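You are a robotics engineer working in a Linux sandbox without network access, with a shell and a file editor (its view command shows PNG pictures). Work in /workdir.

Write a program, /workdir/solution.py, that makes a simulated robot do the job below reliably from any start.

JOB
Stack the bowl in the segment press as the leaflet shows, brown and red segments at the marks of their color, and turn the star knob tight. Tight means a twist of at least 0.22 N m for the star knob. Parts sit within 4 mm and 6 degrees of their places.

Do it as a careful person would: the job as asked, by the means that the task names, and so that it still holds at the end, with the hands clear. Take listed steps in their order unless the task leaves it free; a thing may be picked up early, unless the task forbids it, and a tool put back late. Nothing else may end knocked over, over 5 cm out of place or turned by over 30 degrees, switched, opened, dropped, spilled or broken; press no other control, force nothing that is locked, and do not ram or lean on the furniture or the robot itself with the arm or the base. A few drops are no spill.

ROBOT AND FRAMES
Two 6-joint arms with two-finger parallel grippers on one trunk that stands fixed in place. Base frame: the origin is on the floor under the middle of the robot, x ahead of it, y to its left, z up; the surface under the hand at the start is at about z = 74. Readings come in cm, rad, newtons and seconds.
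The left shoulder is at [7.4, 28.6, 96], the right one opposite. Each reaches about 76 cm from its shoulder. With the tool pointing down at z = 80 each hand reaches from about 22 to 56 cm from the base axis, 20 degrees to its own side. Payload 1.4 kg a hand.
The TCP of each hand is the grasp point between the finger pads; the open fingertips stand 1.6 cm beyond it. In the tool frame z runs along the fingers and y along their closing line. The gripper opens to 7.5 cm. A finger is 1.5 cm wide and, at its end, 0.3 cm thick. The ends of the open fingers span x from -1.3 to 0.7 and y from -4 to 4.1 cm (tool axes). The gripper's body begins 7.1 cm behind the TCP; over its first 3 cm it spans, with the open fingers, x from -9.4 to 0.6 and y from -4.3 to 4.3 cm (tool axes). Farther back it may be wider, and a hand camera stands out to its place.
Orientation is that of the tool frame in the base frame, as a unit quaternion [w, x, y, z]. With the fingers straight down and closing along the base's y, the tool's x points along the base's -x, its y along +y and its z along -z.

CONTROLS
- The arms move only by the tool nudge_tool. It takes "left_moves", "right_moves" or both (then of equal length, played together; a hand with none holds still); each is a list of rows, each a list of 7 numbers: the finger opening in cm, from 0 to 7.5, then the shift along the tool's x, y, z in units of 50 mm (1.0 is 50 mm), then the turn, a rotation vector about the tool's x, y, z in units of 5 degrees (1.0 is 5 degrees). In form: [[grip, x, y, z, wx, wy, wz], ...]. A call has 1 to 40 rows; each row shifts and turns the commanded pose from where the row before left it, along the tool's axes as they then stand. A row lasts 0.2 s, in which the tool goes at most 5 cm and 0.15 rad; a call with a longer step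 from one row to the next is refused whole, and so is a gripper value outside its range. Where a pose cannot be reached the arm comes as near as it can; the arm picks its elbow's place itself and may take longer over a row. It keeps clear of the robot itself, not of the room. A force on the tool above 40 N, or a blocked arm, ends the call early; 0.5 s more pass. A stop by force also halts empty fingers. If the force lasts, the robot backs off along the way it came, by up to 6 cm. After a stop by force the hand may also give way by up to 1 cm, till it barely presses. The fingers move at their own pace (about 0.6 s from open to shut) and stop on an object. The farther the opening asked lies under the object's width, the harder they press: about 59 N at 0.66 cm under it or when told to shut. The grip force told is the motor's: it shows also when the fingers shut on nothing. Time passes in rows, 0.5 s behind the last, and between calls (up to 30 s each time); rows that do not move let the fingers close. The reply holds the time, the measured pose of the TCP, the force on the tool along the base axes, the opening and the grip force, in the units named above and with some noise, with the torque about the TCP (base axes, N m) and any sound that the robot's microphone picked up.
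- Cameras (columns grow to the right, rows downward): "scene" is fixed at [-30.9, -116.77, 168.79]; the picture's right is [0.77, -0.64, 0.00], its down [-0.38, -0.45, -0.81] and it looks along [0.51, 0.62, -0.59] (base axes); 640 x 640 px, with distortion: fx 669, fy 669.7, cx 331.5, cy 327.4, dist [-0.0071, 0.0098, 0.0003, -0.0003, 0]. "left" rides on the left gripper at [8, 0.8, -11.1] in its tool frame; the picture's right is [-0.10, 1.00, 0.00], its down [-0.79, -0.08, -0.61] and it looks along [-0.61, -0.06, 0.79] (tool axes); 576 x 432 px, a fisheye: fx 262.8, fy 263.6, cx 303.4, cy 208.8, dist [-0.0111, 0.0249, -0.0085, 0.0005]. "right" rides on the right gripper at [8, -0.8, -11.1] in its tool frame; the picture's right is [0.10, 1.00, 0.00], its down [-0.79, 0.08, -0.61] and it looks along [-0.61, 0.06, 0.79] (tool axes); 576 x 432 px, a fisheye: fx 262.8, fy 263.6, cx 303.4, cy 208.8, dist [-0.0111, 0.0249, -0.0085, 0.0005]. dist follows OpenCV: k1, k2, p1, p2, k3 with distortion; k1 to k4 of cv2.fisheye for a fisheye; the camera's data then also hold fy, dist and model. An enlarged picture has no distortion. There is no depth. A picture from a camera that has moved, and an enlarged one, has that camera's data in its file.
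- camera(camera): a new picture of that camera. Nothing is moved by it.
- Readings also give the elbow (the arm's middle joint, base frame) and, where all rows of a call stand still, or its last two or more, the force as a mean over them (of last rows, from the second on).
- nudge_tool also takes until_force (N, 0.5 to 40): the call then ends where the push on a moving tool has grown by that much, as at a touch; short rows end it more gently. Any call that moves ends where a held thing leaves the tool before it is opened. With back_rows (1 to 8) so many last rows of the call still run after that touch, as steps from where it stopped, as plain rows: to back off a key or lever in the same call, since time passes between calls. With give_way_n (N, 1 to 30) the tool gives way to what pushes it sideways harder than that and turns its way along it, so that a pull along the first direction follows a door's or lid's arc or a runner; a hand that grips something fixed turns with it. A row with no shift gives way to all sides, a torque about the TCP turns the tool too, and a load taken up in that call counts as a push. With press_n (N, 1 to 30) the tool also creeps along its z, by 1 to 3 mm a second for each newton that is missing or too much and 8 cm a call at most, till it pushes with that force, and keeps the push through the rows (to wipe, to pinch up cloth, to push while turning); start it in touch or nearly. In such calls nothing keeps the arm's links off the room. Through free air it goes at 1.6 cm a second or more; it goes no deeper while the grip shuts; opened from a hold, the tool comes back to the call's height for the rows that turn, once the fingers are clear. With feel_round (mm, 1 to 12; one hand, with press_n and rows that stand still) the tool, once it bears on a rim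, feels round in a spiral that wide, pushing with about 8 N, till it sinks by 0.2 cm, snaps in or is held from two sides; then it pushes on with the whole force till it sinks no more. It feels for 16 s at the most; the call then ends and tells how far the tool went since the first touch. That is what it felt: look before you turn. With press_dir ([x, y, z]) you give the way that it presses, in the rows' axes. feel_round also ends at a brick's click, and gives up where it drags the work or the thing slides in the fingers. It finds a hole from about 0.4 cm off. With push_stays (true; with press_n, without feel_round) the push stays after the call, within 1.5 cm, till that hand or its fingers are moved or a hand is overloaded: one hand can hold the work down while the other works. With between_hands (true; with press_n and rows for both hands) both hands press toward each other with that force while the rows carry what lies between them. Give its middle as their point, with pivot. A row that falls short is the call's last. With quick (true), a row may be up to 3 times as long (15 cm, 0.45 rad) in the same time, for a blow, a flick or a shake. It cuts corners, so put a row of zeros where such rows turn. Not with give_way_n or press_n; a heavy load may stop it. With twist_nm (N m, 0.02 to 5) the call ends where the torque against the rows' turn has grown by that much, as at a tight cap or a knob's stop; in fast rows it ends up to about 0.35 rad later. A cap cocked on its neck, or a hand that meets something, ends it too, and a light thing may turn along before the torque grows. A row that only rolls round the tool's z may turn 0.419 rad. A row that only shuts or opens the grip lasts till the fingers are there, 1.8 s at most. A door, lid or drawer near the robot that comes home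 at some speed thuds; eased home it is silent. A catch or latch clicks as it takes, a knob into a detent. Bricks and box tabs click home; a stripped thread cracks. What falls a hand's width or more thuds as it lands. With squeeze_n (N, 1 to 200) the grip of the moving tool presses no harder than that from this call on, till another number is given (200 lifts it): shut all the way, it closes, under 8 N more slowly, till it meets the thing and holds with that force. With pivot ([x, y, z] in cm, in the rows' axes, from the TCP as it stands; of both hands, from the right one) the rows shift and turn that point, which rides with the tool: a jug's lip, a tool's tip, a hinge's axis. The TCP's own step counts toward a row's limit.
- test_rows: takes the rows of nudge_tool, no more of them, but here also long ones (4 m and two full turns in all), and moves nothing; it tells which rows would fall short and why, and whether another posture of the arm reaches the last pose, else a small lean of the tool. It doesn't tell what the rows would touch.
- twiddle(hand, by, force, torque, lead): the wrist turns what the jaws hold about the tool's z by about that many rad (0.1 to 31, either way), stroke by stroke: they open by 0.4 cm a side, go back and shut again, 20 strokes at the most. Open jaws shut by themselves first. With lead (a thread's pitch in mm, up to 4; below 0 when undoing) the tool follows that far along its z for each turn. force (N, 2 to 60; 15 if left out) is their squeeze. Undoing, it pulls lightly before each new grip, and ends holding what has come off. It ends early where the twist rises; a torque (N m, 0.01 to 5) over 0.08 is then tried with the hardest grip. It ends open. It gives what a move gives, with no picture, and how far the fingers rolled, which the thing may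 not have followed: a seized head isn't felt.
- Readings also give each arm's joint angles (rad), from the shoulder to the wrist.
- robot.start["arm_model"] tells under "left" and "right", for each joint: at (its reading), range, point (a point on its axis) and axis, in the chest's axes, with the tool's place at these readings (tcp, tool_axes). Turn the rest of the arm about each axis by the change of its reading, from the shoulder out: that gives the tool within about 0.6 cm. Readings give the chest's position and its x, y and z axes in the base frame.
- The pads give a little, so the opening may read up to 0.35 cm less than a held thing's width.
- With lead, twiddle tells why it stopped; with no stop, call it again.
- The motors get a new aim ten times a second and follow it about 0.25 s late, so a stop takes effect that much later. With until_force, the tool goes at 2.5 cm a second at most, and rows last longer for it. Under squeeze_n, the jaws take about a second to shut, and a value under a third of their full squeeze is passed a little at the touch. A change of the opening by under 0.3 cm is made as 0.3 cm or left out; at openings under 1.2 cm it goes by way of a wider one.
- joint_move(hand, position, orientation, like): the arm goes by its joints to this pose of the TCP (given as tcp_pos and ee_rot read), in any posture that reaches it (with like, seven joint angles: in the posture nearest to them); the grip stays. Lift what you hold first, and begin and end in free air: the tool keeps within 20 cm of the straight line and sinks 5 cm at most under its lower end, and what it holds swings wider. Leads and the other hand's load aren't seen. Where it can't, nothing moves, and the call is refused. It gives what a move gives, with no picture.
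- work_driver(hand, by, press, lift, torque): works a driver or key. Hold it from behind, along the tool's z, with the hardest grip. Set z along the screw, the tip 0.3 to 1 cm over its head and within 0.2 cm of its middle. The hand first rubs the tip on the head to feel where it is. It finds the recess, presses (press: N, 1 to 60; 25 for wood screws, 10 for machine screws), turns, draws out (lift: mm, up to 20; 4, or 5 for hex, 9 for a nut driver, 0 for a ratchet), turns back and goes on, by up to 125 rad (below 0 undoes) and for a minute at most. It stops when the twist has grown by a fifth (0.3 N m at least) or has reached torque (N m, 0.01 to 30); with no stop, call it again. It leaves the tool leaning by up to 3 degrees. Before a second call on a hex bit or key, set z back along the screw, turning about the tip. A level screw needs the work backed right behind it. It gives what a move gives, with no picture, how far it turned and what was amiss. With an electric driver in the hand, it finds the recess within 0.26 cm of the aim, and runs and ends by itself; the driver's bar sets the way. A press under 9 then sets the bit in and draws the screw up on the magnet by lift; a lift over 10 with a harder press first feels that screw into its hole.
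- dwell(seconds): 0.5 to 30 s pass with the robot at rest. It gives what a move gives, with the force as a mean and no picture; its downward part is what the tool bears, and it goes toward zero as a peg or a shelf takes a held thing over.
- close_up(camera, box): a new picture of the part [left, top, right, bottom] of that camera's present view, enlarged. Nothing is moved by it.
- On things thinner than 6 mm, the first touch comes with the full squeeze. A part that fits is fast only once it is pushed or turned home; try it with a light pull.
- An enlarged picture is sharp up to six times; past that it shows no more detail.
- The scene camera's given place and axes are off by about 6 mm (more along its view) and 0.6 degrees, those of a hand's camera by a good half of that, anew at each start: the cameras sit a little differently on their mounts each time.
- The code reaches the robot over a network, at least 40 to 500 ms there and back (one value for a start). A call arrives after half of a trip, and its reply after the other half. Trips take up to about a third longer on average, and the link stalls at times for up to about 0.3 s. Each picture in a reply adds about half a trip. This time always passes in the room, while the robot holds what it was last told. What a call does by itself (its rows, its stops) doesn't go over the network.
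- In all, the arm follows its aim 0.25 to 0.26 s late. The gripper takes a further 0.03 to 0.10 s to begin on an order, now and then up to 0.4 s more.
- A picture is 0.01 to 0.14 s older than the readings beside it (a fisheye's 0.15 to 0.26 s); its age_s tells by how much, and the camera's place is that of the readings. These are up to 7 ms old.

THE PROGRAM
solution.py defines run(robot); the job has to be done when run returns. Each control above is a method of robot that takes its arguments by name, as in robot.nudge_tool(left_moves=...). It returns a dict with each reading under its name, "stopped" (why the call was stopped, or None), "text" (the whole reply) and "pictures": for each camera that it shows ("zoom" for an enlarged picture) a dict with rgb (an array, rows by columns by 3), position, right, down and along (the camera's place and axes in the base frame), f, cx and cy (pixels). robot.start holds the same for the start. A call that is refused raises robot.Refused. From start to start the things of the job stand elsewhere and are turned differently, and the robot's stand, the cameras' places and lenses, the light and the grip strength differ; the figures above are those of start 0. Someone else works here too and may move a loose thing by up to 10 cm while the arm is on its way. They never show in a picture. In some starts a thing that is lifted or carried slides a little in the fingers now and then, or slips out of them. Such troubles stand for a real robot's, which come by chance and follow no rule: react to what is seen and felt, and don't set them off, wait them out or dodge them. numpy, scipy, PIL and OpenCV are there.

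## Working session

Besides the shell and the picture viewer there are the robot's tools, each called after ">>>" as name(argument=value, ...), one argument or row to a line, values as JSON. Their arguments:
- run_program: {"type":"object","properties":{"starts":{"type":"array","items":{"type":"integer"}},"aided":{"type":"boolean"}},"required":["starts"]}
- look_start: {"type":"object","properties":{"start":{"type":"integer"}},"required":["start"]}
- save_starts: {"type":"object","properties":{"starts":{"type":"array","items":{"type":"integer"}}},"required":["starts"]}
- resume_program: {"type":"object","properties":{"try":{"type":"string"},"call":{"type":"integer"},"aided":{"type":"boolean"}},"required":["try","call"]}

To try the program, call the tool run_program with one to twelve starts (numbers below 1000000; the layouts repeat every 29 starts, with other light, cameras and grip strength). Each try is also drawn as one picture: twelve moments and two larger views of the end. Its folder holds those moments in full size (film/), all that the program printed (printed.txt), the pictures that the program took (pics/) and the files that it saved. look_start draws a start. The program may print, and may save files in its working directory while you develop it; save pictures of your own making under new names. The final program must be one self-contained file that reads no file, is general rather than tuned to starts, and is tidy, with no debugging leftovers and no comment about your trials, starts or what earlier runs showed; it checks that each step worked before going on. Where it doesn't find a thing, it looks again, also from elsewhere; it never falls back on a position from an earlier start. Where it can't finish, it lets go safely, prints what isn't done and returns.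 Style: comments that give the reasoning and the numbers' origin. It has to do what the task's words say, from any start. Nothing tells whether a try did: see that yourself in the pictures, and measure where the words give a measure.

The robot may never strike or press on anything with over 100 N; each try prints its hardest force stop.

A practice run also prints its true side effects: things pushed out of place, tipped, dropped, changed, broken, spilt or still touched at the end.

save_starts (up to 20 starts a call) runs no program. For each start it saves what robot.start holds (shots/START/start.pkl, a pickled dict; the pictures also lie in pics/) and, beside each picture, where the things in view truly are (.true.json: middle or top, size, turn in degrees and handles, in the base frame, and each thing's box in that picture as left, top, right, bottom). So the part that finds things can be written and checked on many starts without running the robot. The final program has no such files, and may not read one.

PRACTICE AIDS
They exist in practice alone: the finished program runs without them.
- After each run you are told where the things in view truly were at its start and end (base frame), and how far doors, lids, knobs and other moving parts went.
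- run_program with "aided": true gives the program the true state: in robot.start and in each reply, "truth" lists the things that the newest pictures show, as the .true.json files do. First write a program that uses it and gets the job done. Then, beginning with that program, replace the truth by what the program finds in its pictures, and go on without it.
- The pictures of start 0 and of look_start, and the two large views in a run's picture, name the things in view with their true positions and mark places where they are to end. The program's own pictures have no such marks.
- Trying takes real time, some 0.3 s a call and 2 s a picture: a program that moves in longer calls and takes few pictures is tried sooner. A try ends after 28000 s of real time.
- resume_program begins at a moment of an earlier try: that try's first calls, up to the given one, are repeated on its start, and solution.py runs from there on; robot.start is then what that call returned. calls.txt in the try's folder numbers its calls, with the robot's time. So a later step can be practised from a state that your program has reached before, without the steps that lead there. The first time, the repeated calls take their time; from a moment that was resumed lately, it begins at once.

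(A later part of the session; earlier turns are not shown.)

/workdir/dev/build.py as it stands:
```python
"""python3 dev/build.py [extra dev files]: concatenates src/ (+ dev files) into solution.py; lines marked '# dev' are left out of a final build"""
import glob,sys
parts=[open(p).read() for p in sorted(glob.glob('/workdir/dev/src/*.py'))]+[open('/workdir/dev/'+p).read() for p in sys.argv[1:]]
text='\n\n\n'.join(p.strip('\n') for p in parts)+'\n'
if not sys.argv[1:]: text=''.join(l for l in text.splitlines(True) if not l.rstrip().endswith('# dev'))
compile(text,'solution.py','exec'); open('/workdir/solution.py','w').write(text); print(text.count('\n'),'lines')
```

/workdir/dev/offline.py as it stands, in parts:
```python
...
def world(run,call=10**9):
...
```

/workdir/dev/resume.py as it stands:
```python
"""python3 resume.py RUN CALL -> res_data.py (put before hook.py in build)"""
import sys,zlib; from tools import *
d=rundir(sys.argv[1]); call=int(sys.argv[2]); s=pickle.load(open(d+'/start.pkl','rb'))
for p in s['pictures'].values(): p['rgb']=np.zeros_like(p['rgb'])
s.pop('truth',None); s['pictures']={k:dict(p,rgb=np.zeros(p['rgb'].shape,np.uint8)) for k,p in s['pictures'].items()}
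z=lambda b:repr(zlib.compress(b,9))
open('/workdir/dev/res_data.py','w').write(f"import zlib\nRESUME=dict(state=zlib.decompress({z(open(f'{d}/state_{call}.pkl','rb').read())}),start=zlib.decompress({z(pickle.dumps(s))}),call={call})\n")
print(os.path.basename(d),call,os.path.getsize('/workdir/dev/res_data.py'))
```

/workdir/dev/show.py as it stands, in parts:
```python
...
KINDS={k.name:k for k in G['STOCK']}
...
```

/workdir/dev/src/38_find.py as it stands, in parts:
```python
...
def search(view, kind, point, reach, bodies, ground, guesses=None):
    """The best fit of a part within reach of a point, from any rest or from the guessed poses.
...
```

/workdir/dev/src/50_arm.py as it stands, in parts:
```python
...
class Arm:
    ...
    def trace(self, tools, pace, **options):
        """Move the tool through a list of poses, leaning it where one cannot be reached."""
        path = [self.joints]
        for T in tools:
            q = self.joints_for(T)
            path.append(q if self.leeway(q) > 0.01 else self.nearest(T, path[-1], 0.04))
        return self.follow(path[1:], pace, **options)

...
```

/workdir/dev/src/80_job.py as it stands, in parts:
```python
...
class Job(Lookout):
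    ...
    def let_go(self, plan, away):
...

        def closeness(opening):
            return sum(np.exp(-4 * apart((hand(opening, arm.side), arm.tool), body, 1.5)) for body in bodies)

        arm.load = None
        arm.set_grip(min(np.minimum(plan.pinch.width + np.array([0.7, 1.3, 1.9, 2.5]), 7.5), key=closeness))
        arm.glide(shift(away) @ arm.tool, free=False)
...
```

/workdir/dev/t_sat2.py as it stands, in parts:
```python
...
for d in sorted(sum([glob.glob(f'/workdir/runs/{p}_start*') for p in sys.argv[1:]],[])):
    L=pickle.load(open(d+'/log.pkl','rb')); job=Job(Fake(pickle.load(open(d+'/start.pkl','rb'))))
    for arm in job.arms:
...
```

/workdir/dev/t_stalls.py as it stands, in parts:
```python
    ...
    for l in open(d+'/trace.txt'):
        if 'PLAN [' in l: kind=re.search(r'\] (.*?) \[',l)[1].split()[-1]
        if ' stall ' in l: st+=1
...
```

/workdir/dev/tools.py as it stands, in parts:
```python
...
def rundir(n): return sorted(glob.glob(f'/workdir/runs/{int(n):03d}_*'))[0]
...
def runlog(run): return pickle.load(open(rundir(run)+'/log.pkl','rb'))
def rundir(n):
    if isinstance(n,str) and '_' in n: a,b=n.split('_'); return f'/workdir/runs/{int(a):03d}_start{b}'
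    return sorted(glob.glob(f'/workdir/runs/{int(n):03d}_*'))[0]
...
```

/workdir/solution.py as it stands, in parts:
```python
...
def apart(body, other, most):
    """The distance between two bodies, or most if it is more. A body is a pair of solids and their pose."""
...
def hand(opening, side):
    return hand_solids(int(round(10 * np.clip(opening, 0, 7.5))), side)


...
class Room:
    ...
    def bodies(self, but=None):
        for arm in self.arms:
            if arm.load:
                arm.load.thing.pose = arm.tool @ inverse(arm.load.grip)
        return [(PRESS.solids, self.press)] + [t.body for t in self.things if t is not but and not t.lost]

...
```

View /tmp/a.png

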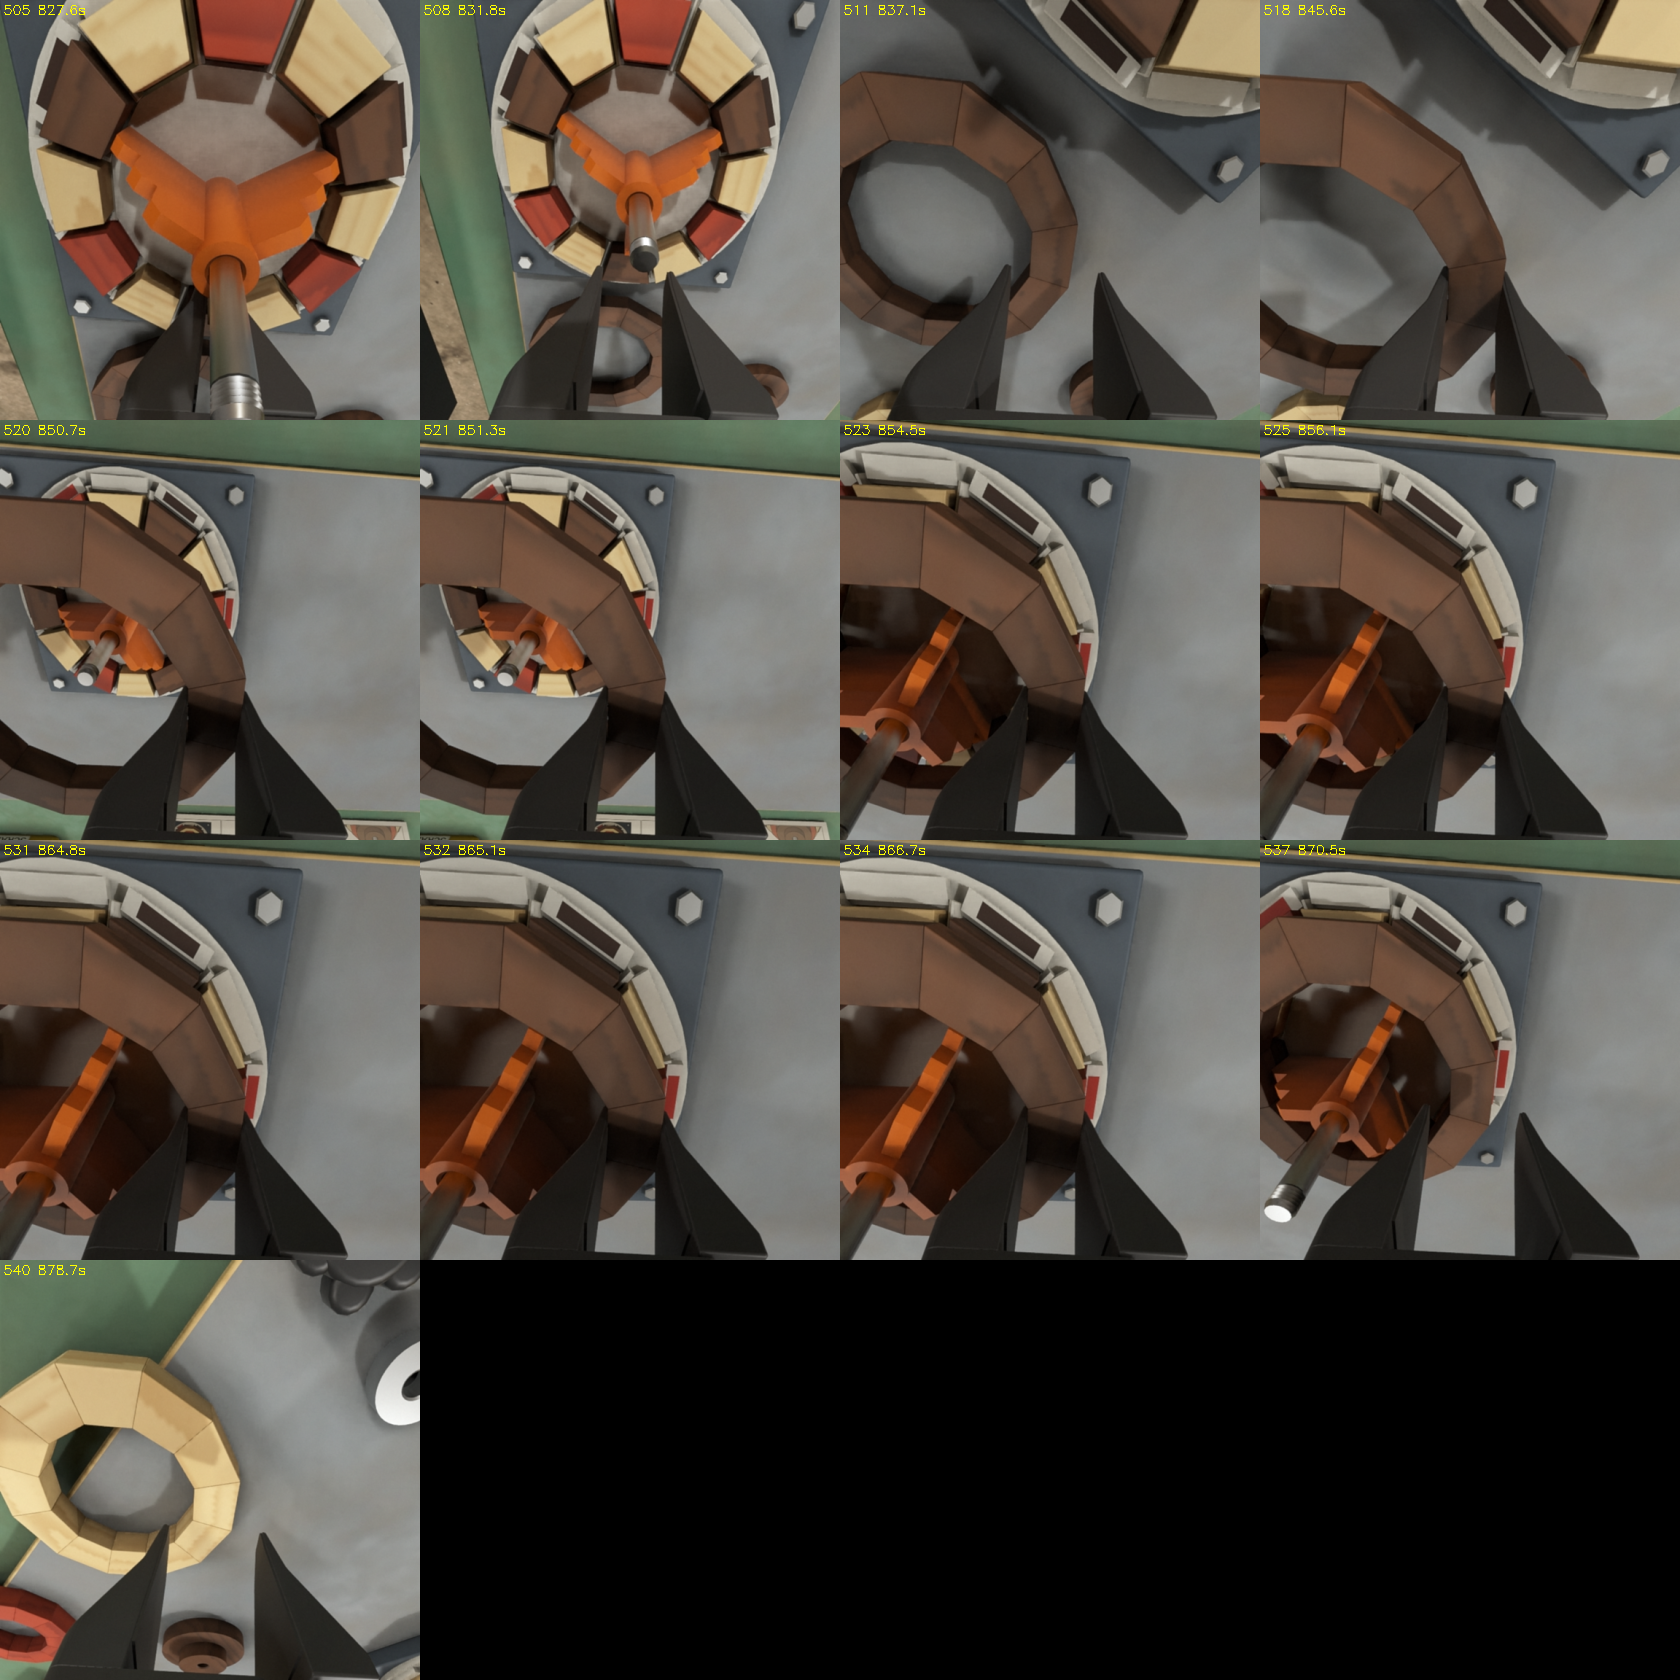

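```bash
cd /workdir/dev; python3 resume.py 41_326 658; echo "FAULTED.update(STOCK)" > opt_nofault.py; python3 build.py res_data.py hook.py opt_fault.py opt_nofault.py
```

```text
041_start326 658 61794
2801 lines
```

>>> resume_program(
  try="041_start326",
  call=658,
  aided=true,
)

```text
start 326: the program ran to its end; ended at 1520 s after 79 calls; force stops 1, the hardest at 52 N; side effects: none; picture: runs/042_start326/film.png
truly, at the start (base frame, cm): segment press middle [38.7, 30.0, 83.3], turned -90.0 degrees; maple segment middle [31.5, 45.0, 76.6], turned -95.0 degrees; walnut segment middle [31.5, 58.6, 76.6], turned -88.0 degrees; maple segment middle [31.5, 51.8, 76.6], turned -92.0 degrees; padauk segment middle [30.4, 74.1, 76.1], turned -58.0 degrees; maple segment middle [37.7, 45.0, 76.6], turned -89.0 degrees; walnut segment middle [37.7, 58.6, 76.6], turned -93.0 degrees; maple segment middle [37.7, 51.8, 76.6], turned -86.0 degrees; padauk segment middle [38.1, 72.1, 76.6], turned -36.0 degrees; maple segment middle [43.9, 45.0, 76.6], turned -94.0 degrees; walnut segment middle [44.8, 58.1, 76.6], turned 5.0 degrees; maple segment middle [42.1, 51.2, 76.6], turned -102.0 degrees; padauk segment middle [43.1, 75.1, 75.2], turned -151.0 degrees; centering spider middle [62.0, 63.7, 79.0], turned 152.0 degrees; large walnut ring middle [37.3, 10.0, 76.4], turned -90.0 degrees; middle maple ring middle [45.0, -5.5, 76.4], turned -90.0 degrees
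truly, at the end (base frame, cm): segment press middle [38.7, 30.0, 83.3], turned -90.0 degrees; maple segment middle [31.5, 45.0, 76.6], turned -95.0 degrees; walnut segment middle [38.8, 23.3, 79.1], turned 180.0 degrees; maple segment middle [31.5, 51.8, 76.6], turned -92.0 degrees; padauk segment middle [33.1, 26.7, 79.1], turned 120.0 degrees; maple segment middle [37.7, 45.0, 76.6], turned -89.0 degrees; walnut segment middle [44.5, 33.3, 79.1], turned -60.0 degrees; maple segment middle [37.7, 51.8, 76.6], turned -86.0 degrees; padauk segment middle [44.5, 26.7, 79.1], turned -120.0 degrees; maple segment middle [43.9, 45.0, 76.6], turned -94.0 degrees; walnut segment middle [33.0, 33.3, 79.1], turned 60.0 degrees; maple segment middle [42.1, 51.2, 76.6], turned -102.0 degrees; padauk segment middle [38.7, 36.6, 79.1], turned 0.0 degrees; centering spider middle [38.8, 28.8, 82.1], turned -90.0 degrees; large walnut ring middle [38.8, 29.8, 81.1], turned 30.0 degrees; middle maple ring middle [38.8, 29.8, 83.0], turned -180.0 degrees
```

```bash
cd /workdir; cp dev/solution_run038.py solution.py; grep -v "gate\|step\|stall\|sink" runs/042_start326/trace.txt | cut -c1-150
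```

```text
1370.6 z-1 PLAN [call 658] padauk ring [38.9 29.8 85.1] t0 lean 10 pinch 1 left -> seat 0 effort 2 lean 10 cost 13 cpu 11 wall 1077
1382.4 z-1    narrow left [38.1 34.  95.4] [34.8 28.7 91.1]
1390.7 z0    refit TARGET padauk ring [38.9 29.8 85.1] 0.8 [-0.5 -1.4 -0.   0.   0.1  0.3]
1406.2 z1    held 0.84 368 [-1.6 -0.2 -0.2  0.5 -0.1 -0.8] open 2.25
1429.3 z7 down [-0.2  0.9 -0.8  0.  -0.4 -0.2]
1429.3 z8 seat [-0.3  0.9 -1.4  0.1 -0.3 -0.2] [1.4 1.  4.9]
1434.7 z9 LEFT padauk ring [-0.2  0.8 -0.8  0.1  0.1  0.3] 0.86 392
1434.7 z9 PLAN [call 689] base disc [59.3 25.6 76.5] t1 lean 9 pinch 0 left -> seat 0 effort 0 lean 10 cost 13 cpu 13 wall 1139
1444.2 z10    refit TARGET base disc [59.3 25.6 76.5] 0.91 [13.1  5.6  7.6 -0.3 -0.5  0. ]
1444.2 z10    level left 2.24 2.19
1444.2 z10 PICK FAILED 6.64
1444.2 z10 PLAN [call 692] base disc [60.6 26.2 77.3] t1 lean 14 pinch 0 left -> seat 0 effort 0 lean 15 cost 15 cpu 13 wall 1145
1446.5 z11    refit TARGET base disc [60.6 26.2 77.3] 0.91 [ 0.4 -1.5  0.8 -0.1 -0.3  0. ]
1446.5 z11    level left 2.95 2.86
1460.3 z12    held 0.85 278 [ 1.1 -0.1  0.7  0.1  0.4  0. ] open 4.68
1473.8 z13    press left 0.53 460 [-1.3  1.3  0.6 -0.   0.2  0.1]
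1497.2 z21 down [-0.5  0.7 -1.2 -0.6 -0.2 -0. ]
1506.4 z22 seat [ 0.6 -0.1 -0.2 -0.2  0.5  0. ] [0.4 1.2 3.3]
1508.4 z22    !! nudge_tool stops so far: 1, the hardest at 52 N stopped in row 2 (left hand): the force on the tool passed its limit at 52 N (the rea
1510.7 z23 LEFT base disc [ 0.6 -0.1  0.  -0.1  0.1 -0. ] 0.75 264
1520.1 z23 END cpu 16.66 wall 1232.43
```

```bash
cd /workdir/dev; grep '!!' ../runs/042_start326/trace.txt; python3 - <<'E'
from offline import *
np.set_printoptions(suppress=True,linewidth=200,precision=2)
L=runlog('42_326'); 
for l in L:
    if l['what']=='play' and 1500<l['t']<1515: print(round(l['t'],1),l['grip'],l['opening'],l['tool'][:3,3],l['force'],l['torque'],bool(l['stopped']),l['options'],((l['aim']-l['read'])*1000).round(), len(l['aims']))
E
grep -h "force on the tool" ../runs/0{25,27,29,30,36,41}_*/trace.txt | cut -c1-130; python3 show.py 42_326 2 600 raw 22 23
```

```text
1508.4 z22    !! nudge_tool stops so far: 1, the hardest at 52 N stopped in row 2 (left hand): the force on the tool passed its limit at 52 N (the readings are from after the stop)
1501.7 0.0 4.68 [38.71 30.43 92.3 ] [-0.27  0.41  2.84] [-0.11, 0.09, 0.08] False {'squeeze_n': 50} [  4.  27.  23. -38.  19. -14.] 4
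1503.4 0.0 4.68 [38.67 30.42 91.05] [0.35 0.84 2.72] [-0.15, 0.13, 0.06] False {'squeeze_n': 50} [  5.  27.  21. -38.  20. -12.] 4
1504.9 0.0 4.72 [38.68 30.42 90.12] [0.47 1.03 2.91] [-0.15, 0.1, -0.04] False {'squeeze_n': 15} [  4.  27.  18. -33.  19.   9.] 3
1506.4 0.0 4.72 [38.67 30.4  89.57] [0.37 1.17 3.32] [-0.03, 0.2, -0.08] False {'squeeze_n': 15} [  3.  30.  16. -32.  17.   6.] 3
1508.4 5.5 5.52 [38.61 30.36 89.53] [0.54 1.07 3.98] [-0.06, 0.13, -0.04] False {} [  3.  31.  13. -31.  19.   5.] 1
1510.7 5.5 5.52 [38.64 30.31 89.8 ] [-0.3 -0.5 -0.2] [0.02, 0.01, -0.02] True {} [ 2. -1.  0. -0.  3.  2.] 9
1513.5 5.5 5.52 [38.66 30.29 94.53] [ 1.4  0.5 -4.3] [0.0, -0.12, 0.01] False {} [  1. -33. -18.  17.   2.   2.] 5
1152.7 z325    !! nudge_tool stops so far: 1, the hardest at 52 N stopped in row 1 (left hand): the force on the tool passed its l
1577.8 z427    !! nudge_tool stopped in row 8 (right hand): the force on the tool changed by as much as was asked; the commanded p
 221.0 z42    !! nudge_tool stops so far: 1, the hardest at 40 N stopped in row 1 (right hand): the force on the tool passed its l
1166.9 z258    !! nudge_tool stops so far: 1, the hardest at 40 N stopped in row 5 (right hand): the force on the tool passed its 
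```

View /tmp/a.png

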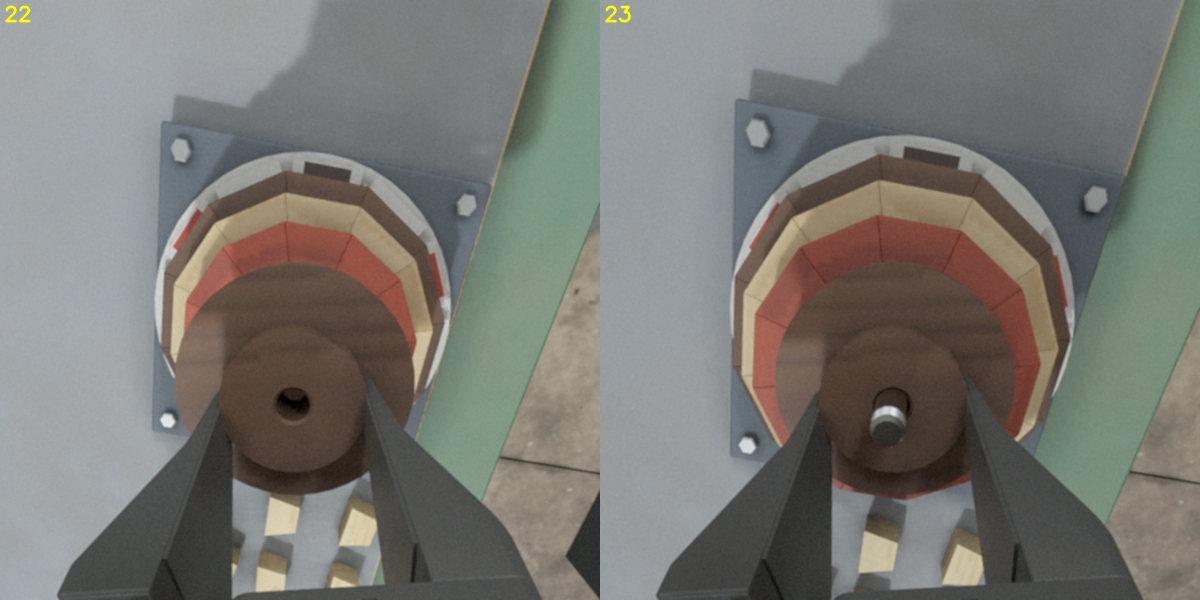

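```bash
cd /workdir/dev; for f in $(grep -l "passed its limit" ../runs/0{25,26,27,28,29,30,35,36,37,41}_*/trace.txt); do echo $f; grep -B60 "passed its limit" $f | grep "PLAN\|passed\|seat \|down" | tail -3 | cut -c1-150; done
python3 - <<'E'
from offline import *
import collections,re
C=collections.defaultdict(collections.Counter); S=collections.defaultdict(list)
for d in sorted(glob.glob('/workdir/runs/036_*')+glob.glob('/workdir/runs/030_*')):
    L=[l for l in pickle.load(open(d+'/log.pkl','rb')) if l['what']=='play']
    T=[(float(l.split()[0]),re.search(r'\] (.*?) \[',l).group(1),'seat' in l) for l in open(d+'/trace.txt') if 'PLAN [' in l]
    for i,l in enumerate(L[:-1]):
        if len(l['aims'])==1 and i and L[i-1]['grip']==0 and l['grip']>0 and L[i-1]['opening']>.4 and l['side']==L[i-1]['side']:
            p=[t for t in T if t[0]<=l['t']]
            if p and p[-1][2]: C[p[-1][1].replace('maple s','s').replace('walnut s','s').replace('padauk s','s')][round(l['grip'],1)]+=1
for k,c in C.items(): print(k,sorted(c.items()))
E
```

```text
../runs/025_start75/trace.txt
1147.6 z324 down [ 0.3 -0.4 -1.5  0.3  0.4  0.4]
1152.7 z325 seat [ -23.1   25.7 -113.4    4.4    3.5   -2.1] [-6.3  5.2 22.9]
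1152.7 z325    !! nudge_tool stops so far: 1, the hardest at 52 N stopped in row 1 (left hand): the force on the tool passed its limit at 52 N (the re
../runs/027_start87/trace.txt
 178.6 z31 PLAN [call 75] walnut segment [38.1  9.8 76.8] t0 lean 15 pinch 0 right -> seat 60 effort 0 lean 15 cost 12 cpu 46 wall 346
 221.0 z42 down [-0.1 -0.3  0.1 -0.4 -0.1  0. ]
 221.0 z42    !! nudge_tool stops so far: 1, the hardest at 40 N stopped in row 1 (right hand): the force on the tool passed its limit at 40 N (the re
../runs/030_start149/trace.txt
1127.2 z248 PLAN [call 654] walnut ring [ 37.4 -39.4  76.7] t0 lean 0 pinch 0 right -> seat 0 effort 0 lean 0 cost 10 cpu 109 wall 1613
1166.9 z258 down [-1.4 -0.7 -2.1  0.4 -0.7  0. ]
1166.9 z258    !! nudge_tool stops so far: 1, the hardest at 40 N stopped in row 5 (right hand): the force on the tool passed its limit at 40 N (the r
segment [(np.float64(4.9), 315)]
spider [(np.float64(1.3), 1), (np.float64(3.1), 22)]
walnut ring [(np.float64(3.1), 5), (np.float64(3.7), 5), (np.float64(4.3), 4), (np.float64(4.9), 9)]
maple ring [(np.float64(3.1), 2), (np.float64(3.7), 18), (np.float64(3.9), 3), (np.float64(4.9), 2)]
padauk ring [(np.float64(3.0), 6), (np.float64(3.2), 16), (np.float64(5.0), 1)]
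base disc [(np.float64(5.5), 11), (np.float64(6.1), 4), (np.float64(6.7), 4), (np.float64(7.3), 3)]
washer [(np.float64(5.9), 22)]
star knob [(6.2, 283), (np.float64(6.8), 20), (np.float64(7.3), 2)]
```

```bash
cd /workdir/dev; python3 - <<'E'
p='src/80_job.py'; s=open(p).read()
old='''        def closeness(opening):
            return sum(np.exp(-4 * apart((hand(opening, arm.side), arm.tool), body, 1.5)) for body in bodies)
'''
new='''        def closeness(opening):
            gaps = [apart((hand(opening, arm.side), arm.tool), body, 1.5) for body in bodies]
            # The pads' play counts by itself, or it would not show while the fingertips are nearer to the part.
            return np.exp(-4 * np.array(gaps)).sum() + 0.3 * np.exp(-2 * (opening - plan.pinch.width))
'''
assert old in s; s=s.replace(old,new); open(p,'w').write(s)
E
python3 - <<'E'
from offline import *
import collections,re,types
C=collections.defaultdict(collections.Counter)
for run in ['36_290','36_296','36_298','36_300','36_302','36_304','36_306','36_308','36_309','36_311']:
    job=world(run); room=job.room; d=rundir(run)
    L=[l for l in runlog(run) if l['what']=='play']
    T=[(float(l.split()[0]),re.search(r'\] (.*?) \[',l).group(1),'seat' in l,int(re.search(r'call (\d+)',l).group(1)),int(re.search(r'pinch (\d+)',l).group(1))) for l in open(d+'/trace.txt') if 'PLAN [' in l]
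    for i,l in enumerate(L[:-1]):
        if len(l['aims'])==1 and i and L[i-1]['grip']==0 and l['grip']>0 and L[i-1]['opening']>.4 and l['side']==L[i-1]['side']:
            p=[t for t in T if t[0]<=l['t']]; nxt=[t for t in T if t[0]>l['t']]
            if p and p[-1][2] and nxt and ('ring' in p[-1][1] or 'disc' in p[-1][1] or 'spider' in p[-1][1]):
                j=world(run,nxt[0][3]); kind=KINDS[p[-1][1]]; w=kind.pinches[p[-1][4]].width; tool=l['before']['tool']; bodies=j.room.bodies()
                O=np.minimum(w+np.array([.7,1.3,1.9,2.5]),7.5)
                c=np.array([sum(np.exp(-4*apart((hand(o,l['side']),tool),b,1.5)) for b in bodies) for o in O])
                C[kind.name][(int(c.argmin()),int((c+.3*np.exp(-2*(O-w))).argmin()))]+=1
for k,c in C.items(): print(k,sorted(c.items()))
E
python3 build.py; cd ..; awk 'length>120' solution.py; grep -n "say(\|notefit\|# dev" solution.py; grep -n -i -E "#.*\b(run|runs|trial|trials|start [0-9]|layout|tried|earlier|observed|sim)\b" solution.py; python3 -m pyflakes solution.py 2>/dev/null | head; md5sum solution.py; cp -r dev/src dev/src_run043; cp solution.py dev/solution_run043.py
```

```text
spider [((3, 3), 10)]
walnut ring [((0, 0), 2), ((0, 1), 1), ((2, 2), 3), ((3, 3), 4)]
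maple ring [((0, 0), 1), ((0, 3), 1), ((1, 1), 9)]
padauk ring [((0, 0), 10), ((3, 3), 1)]
base disc [((0, 1), 2), ((0, 2), 1), ((0, 3), 1), ((1, 3), 4), ((2, 3), 1), ((3, 3), 1)]
2620 lines
372:        # The points of an edge that runs along the line of sight crowd together, so they count for less.
1234:        with contextlib.suppress(self.robot.Refused):  # then it is tried again before the next move
1780:                # Neighbours of a grip that fails are likely to be tried next, so they are tested right away.
90bb8a90635a3618f0f29483d880380e  solution.py
```

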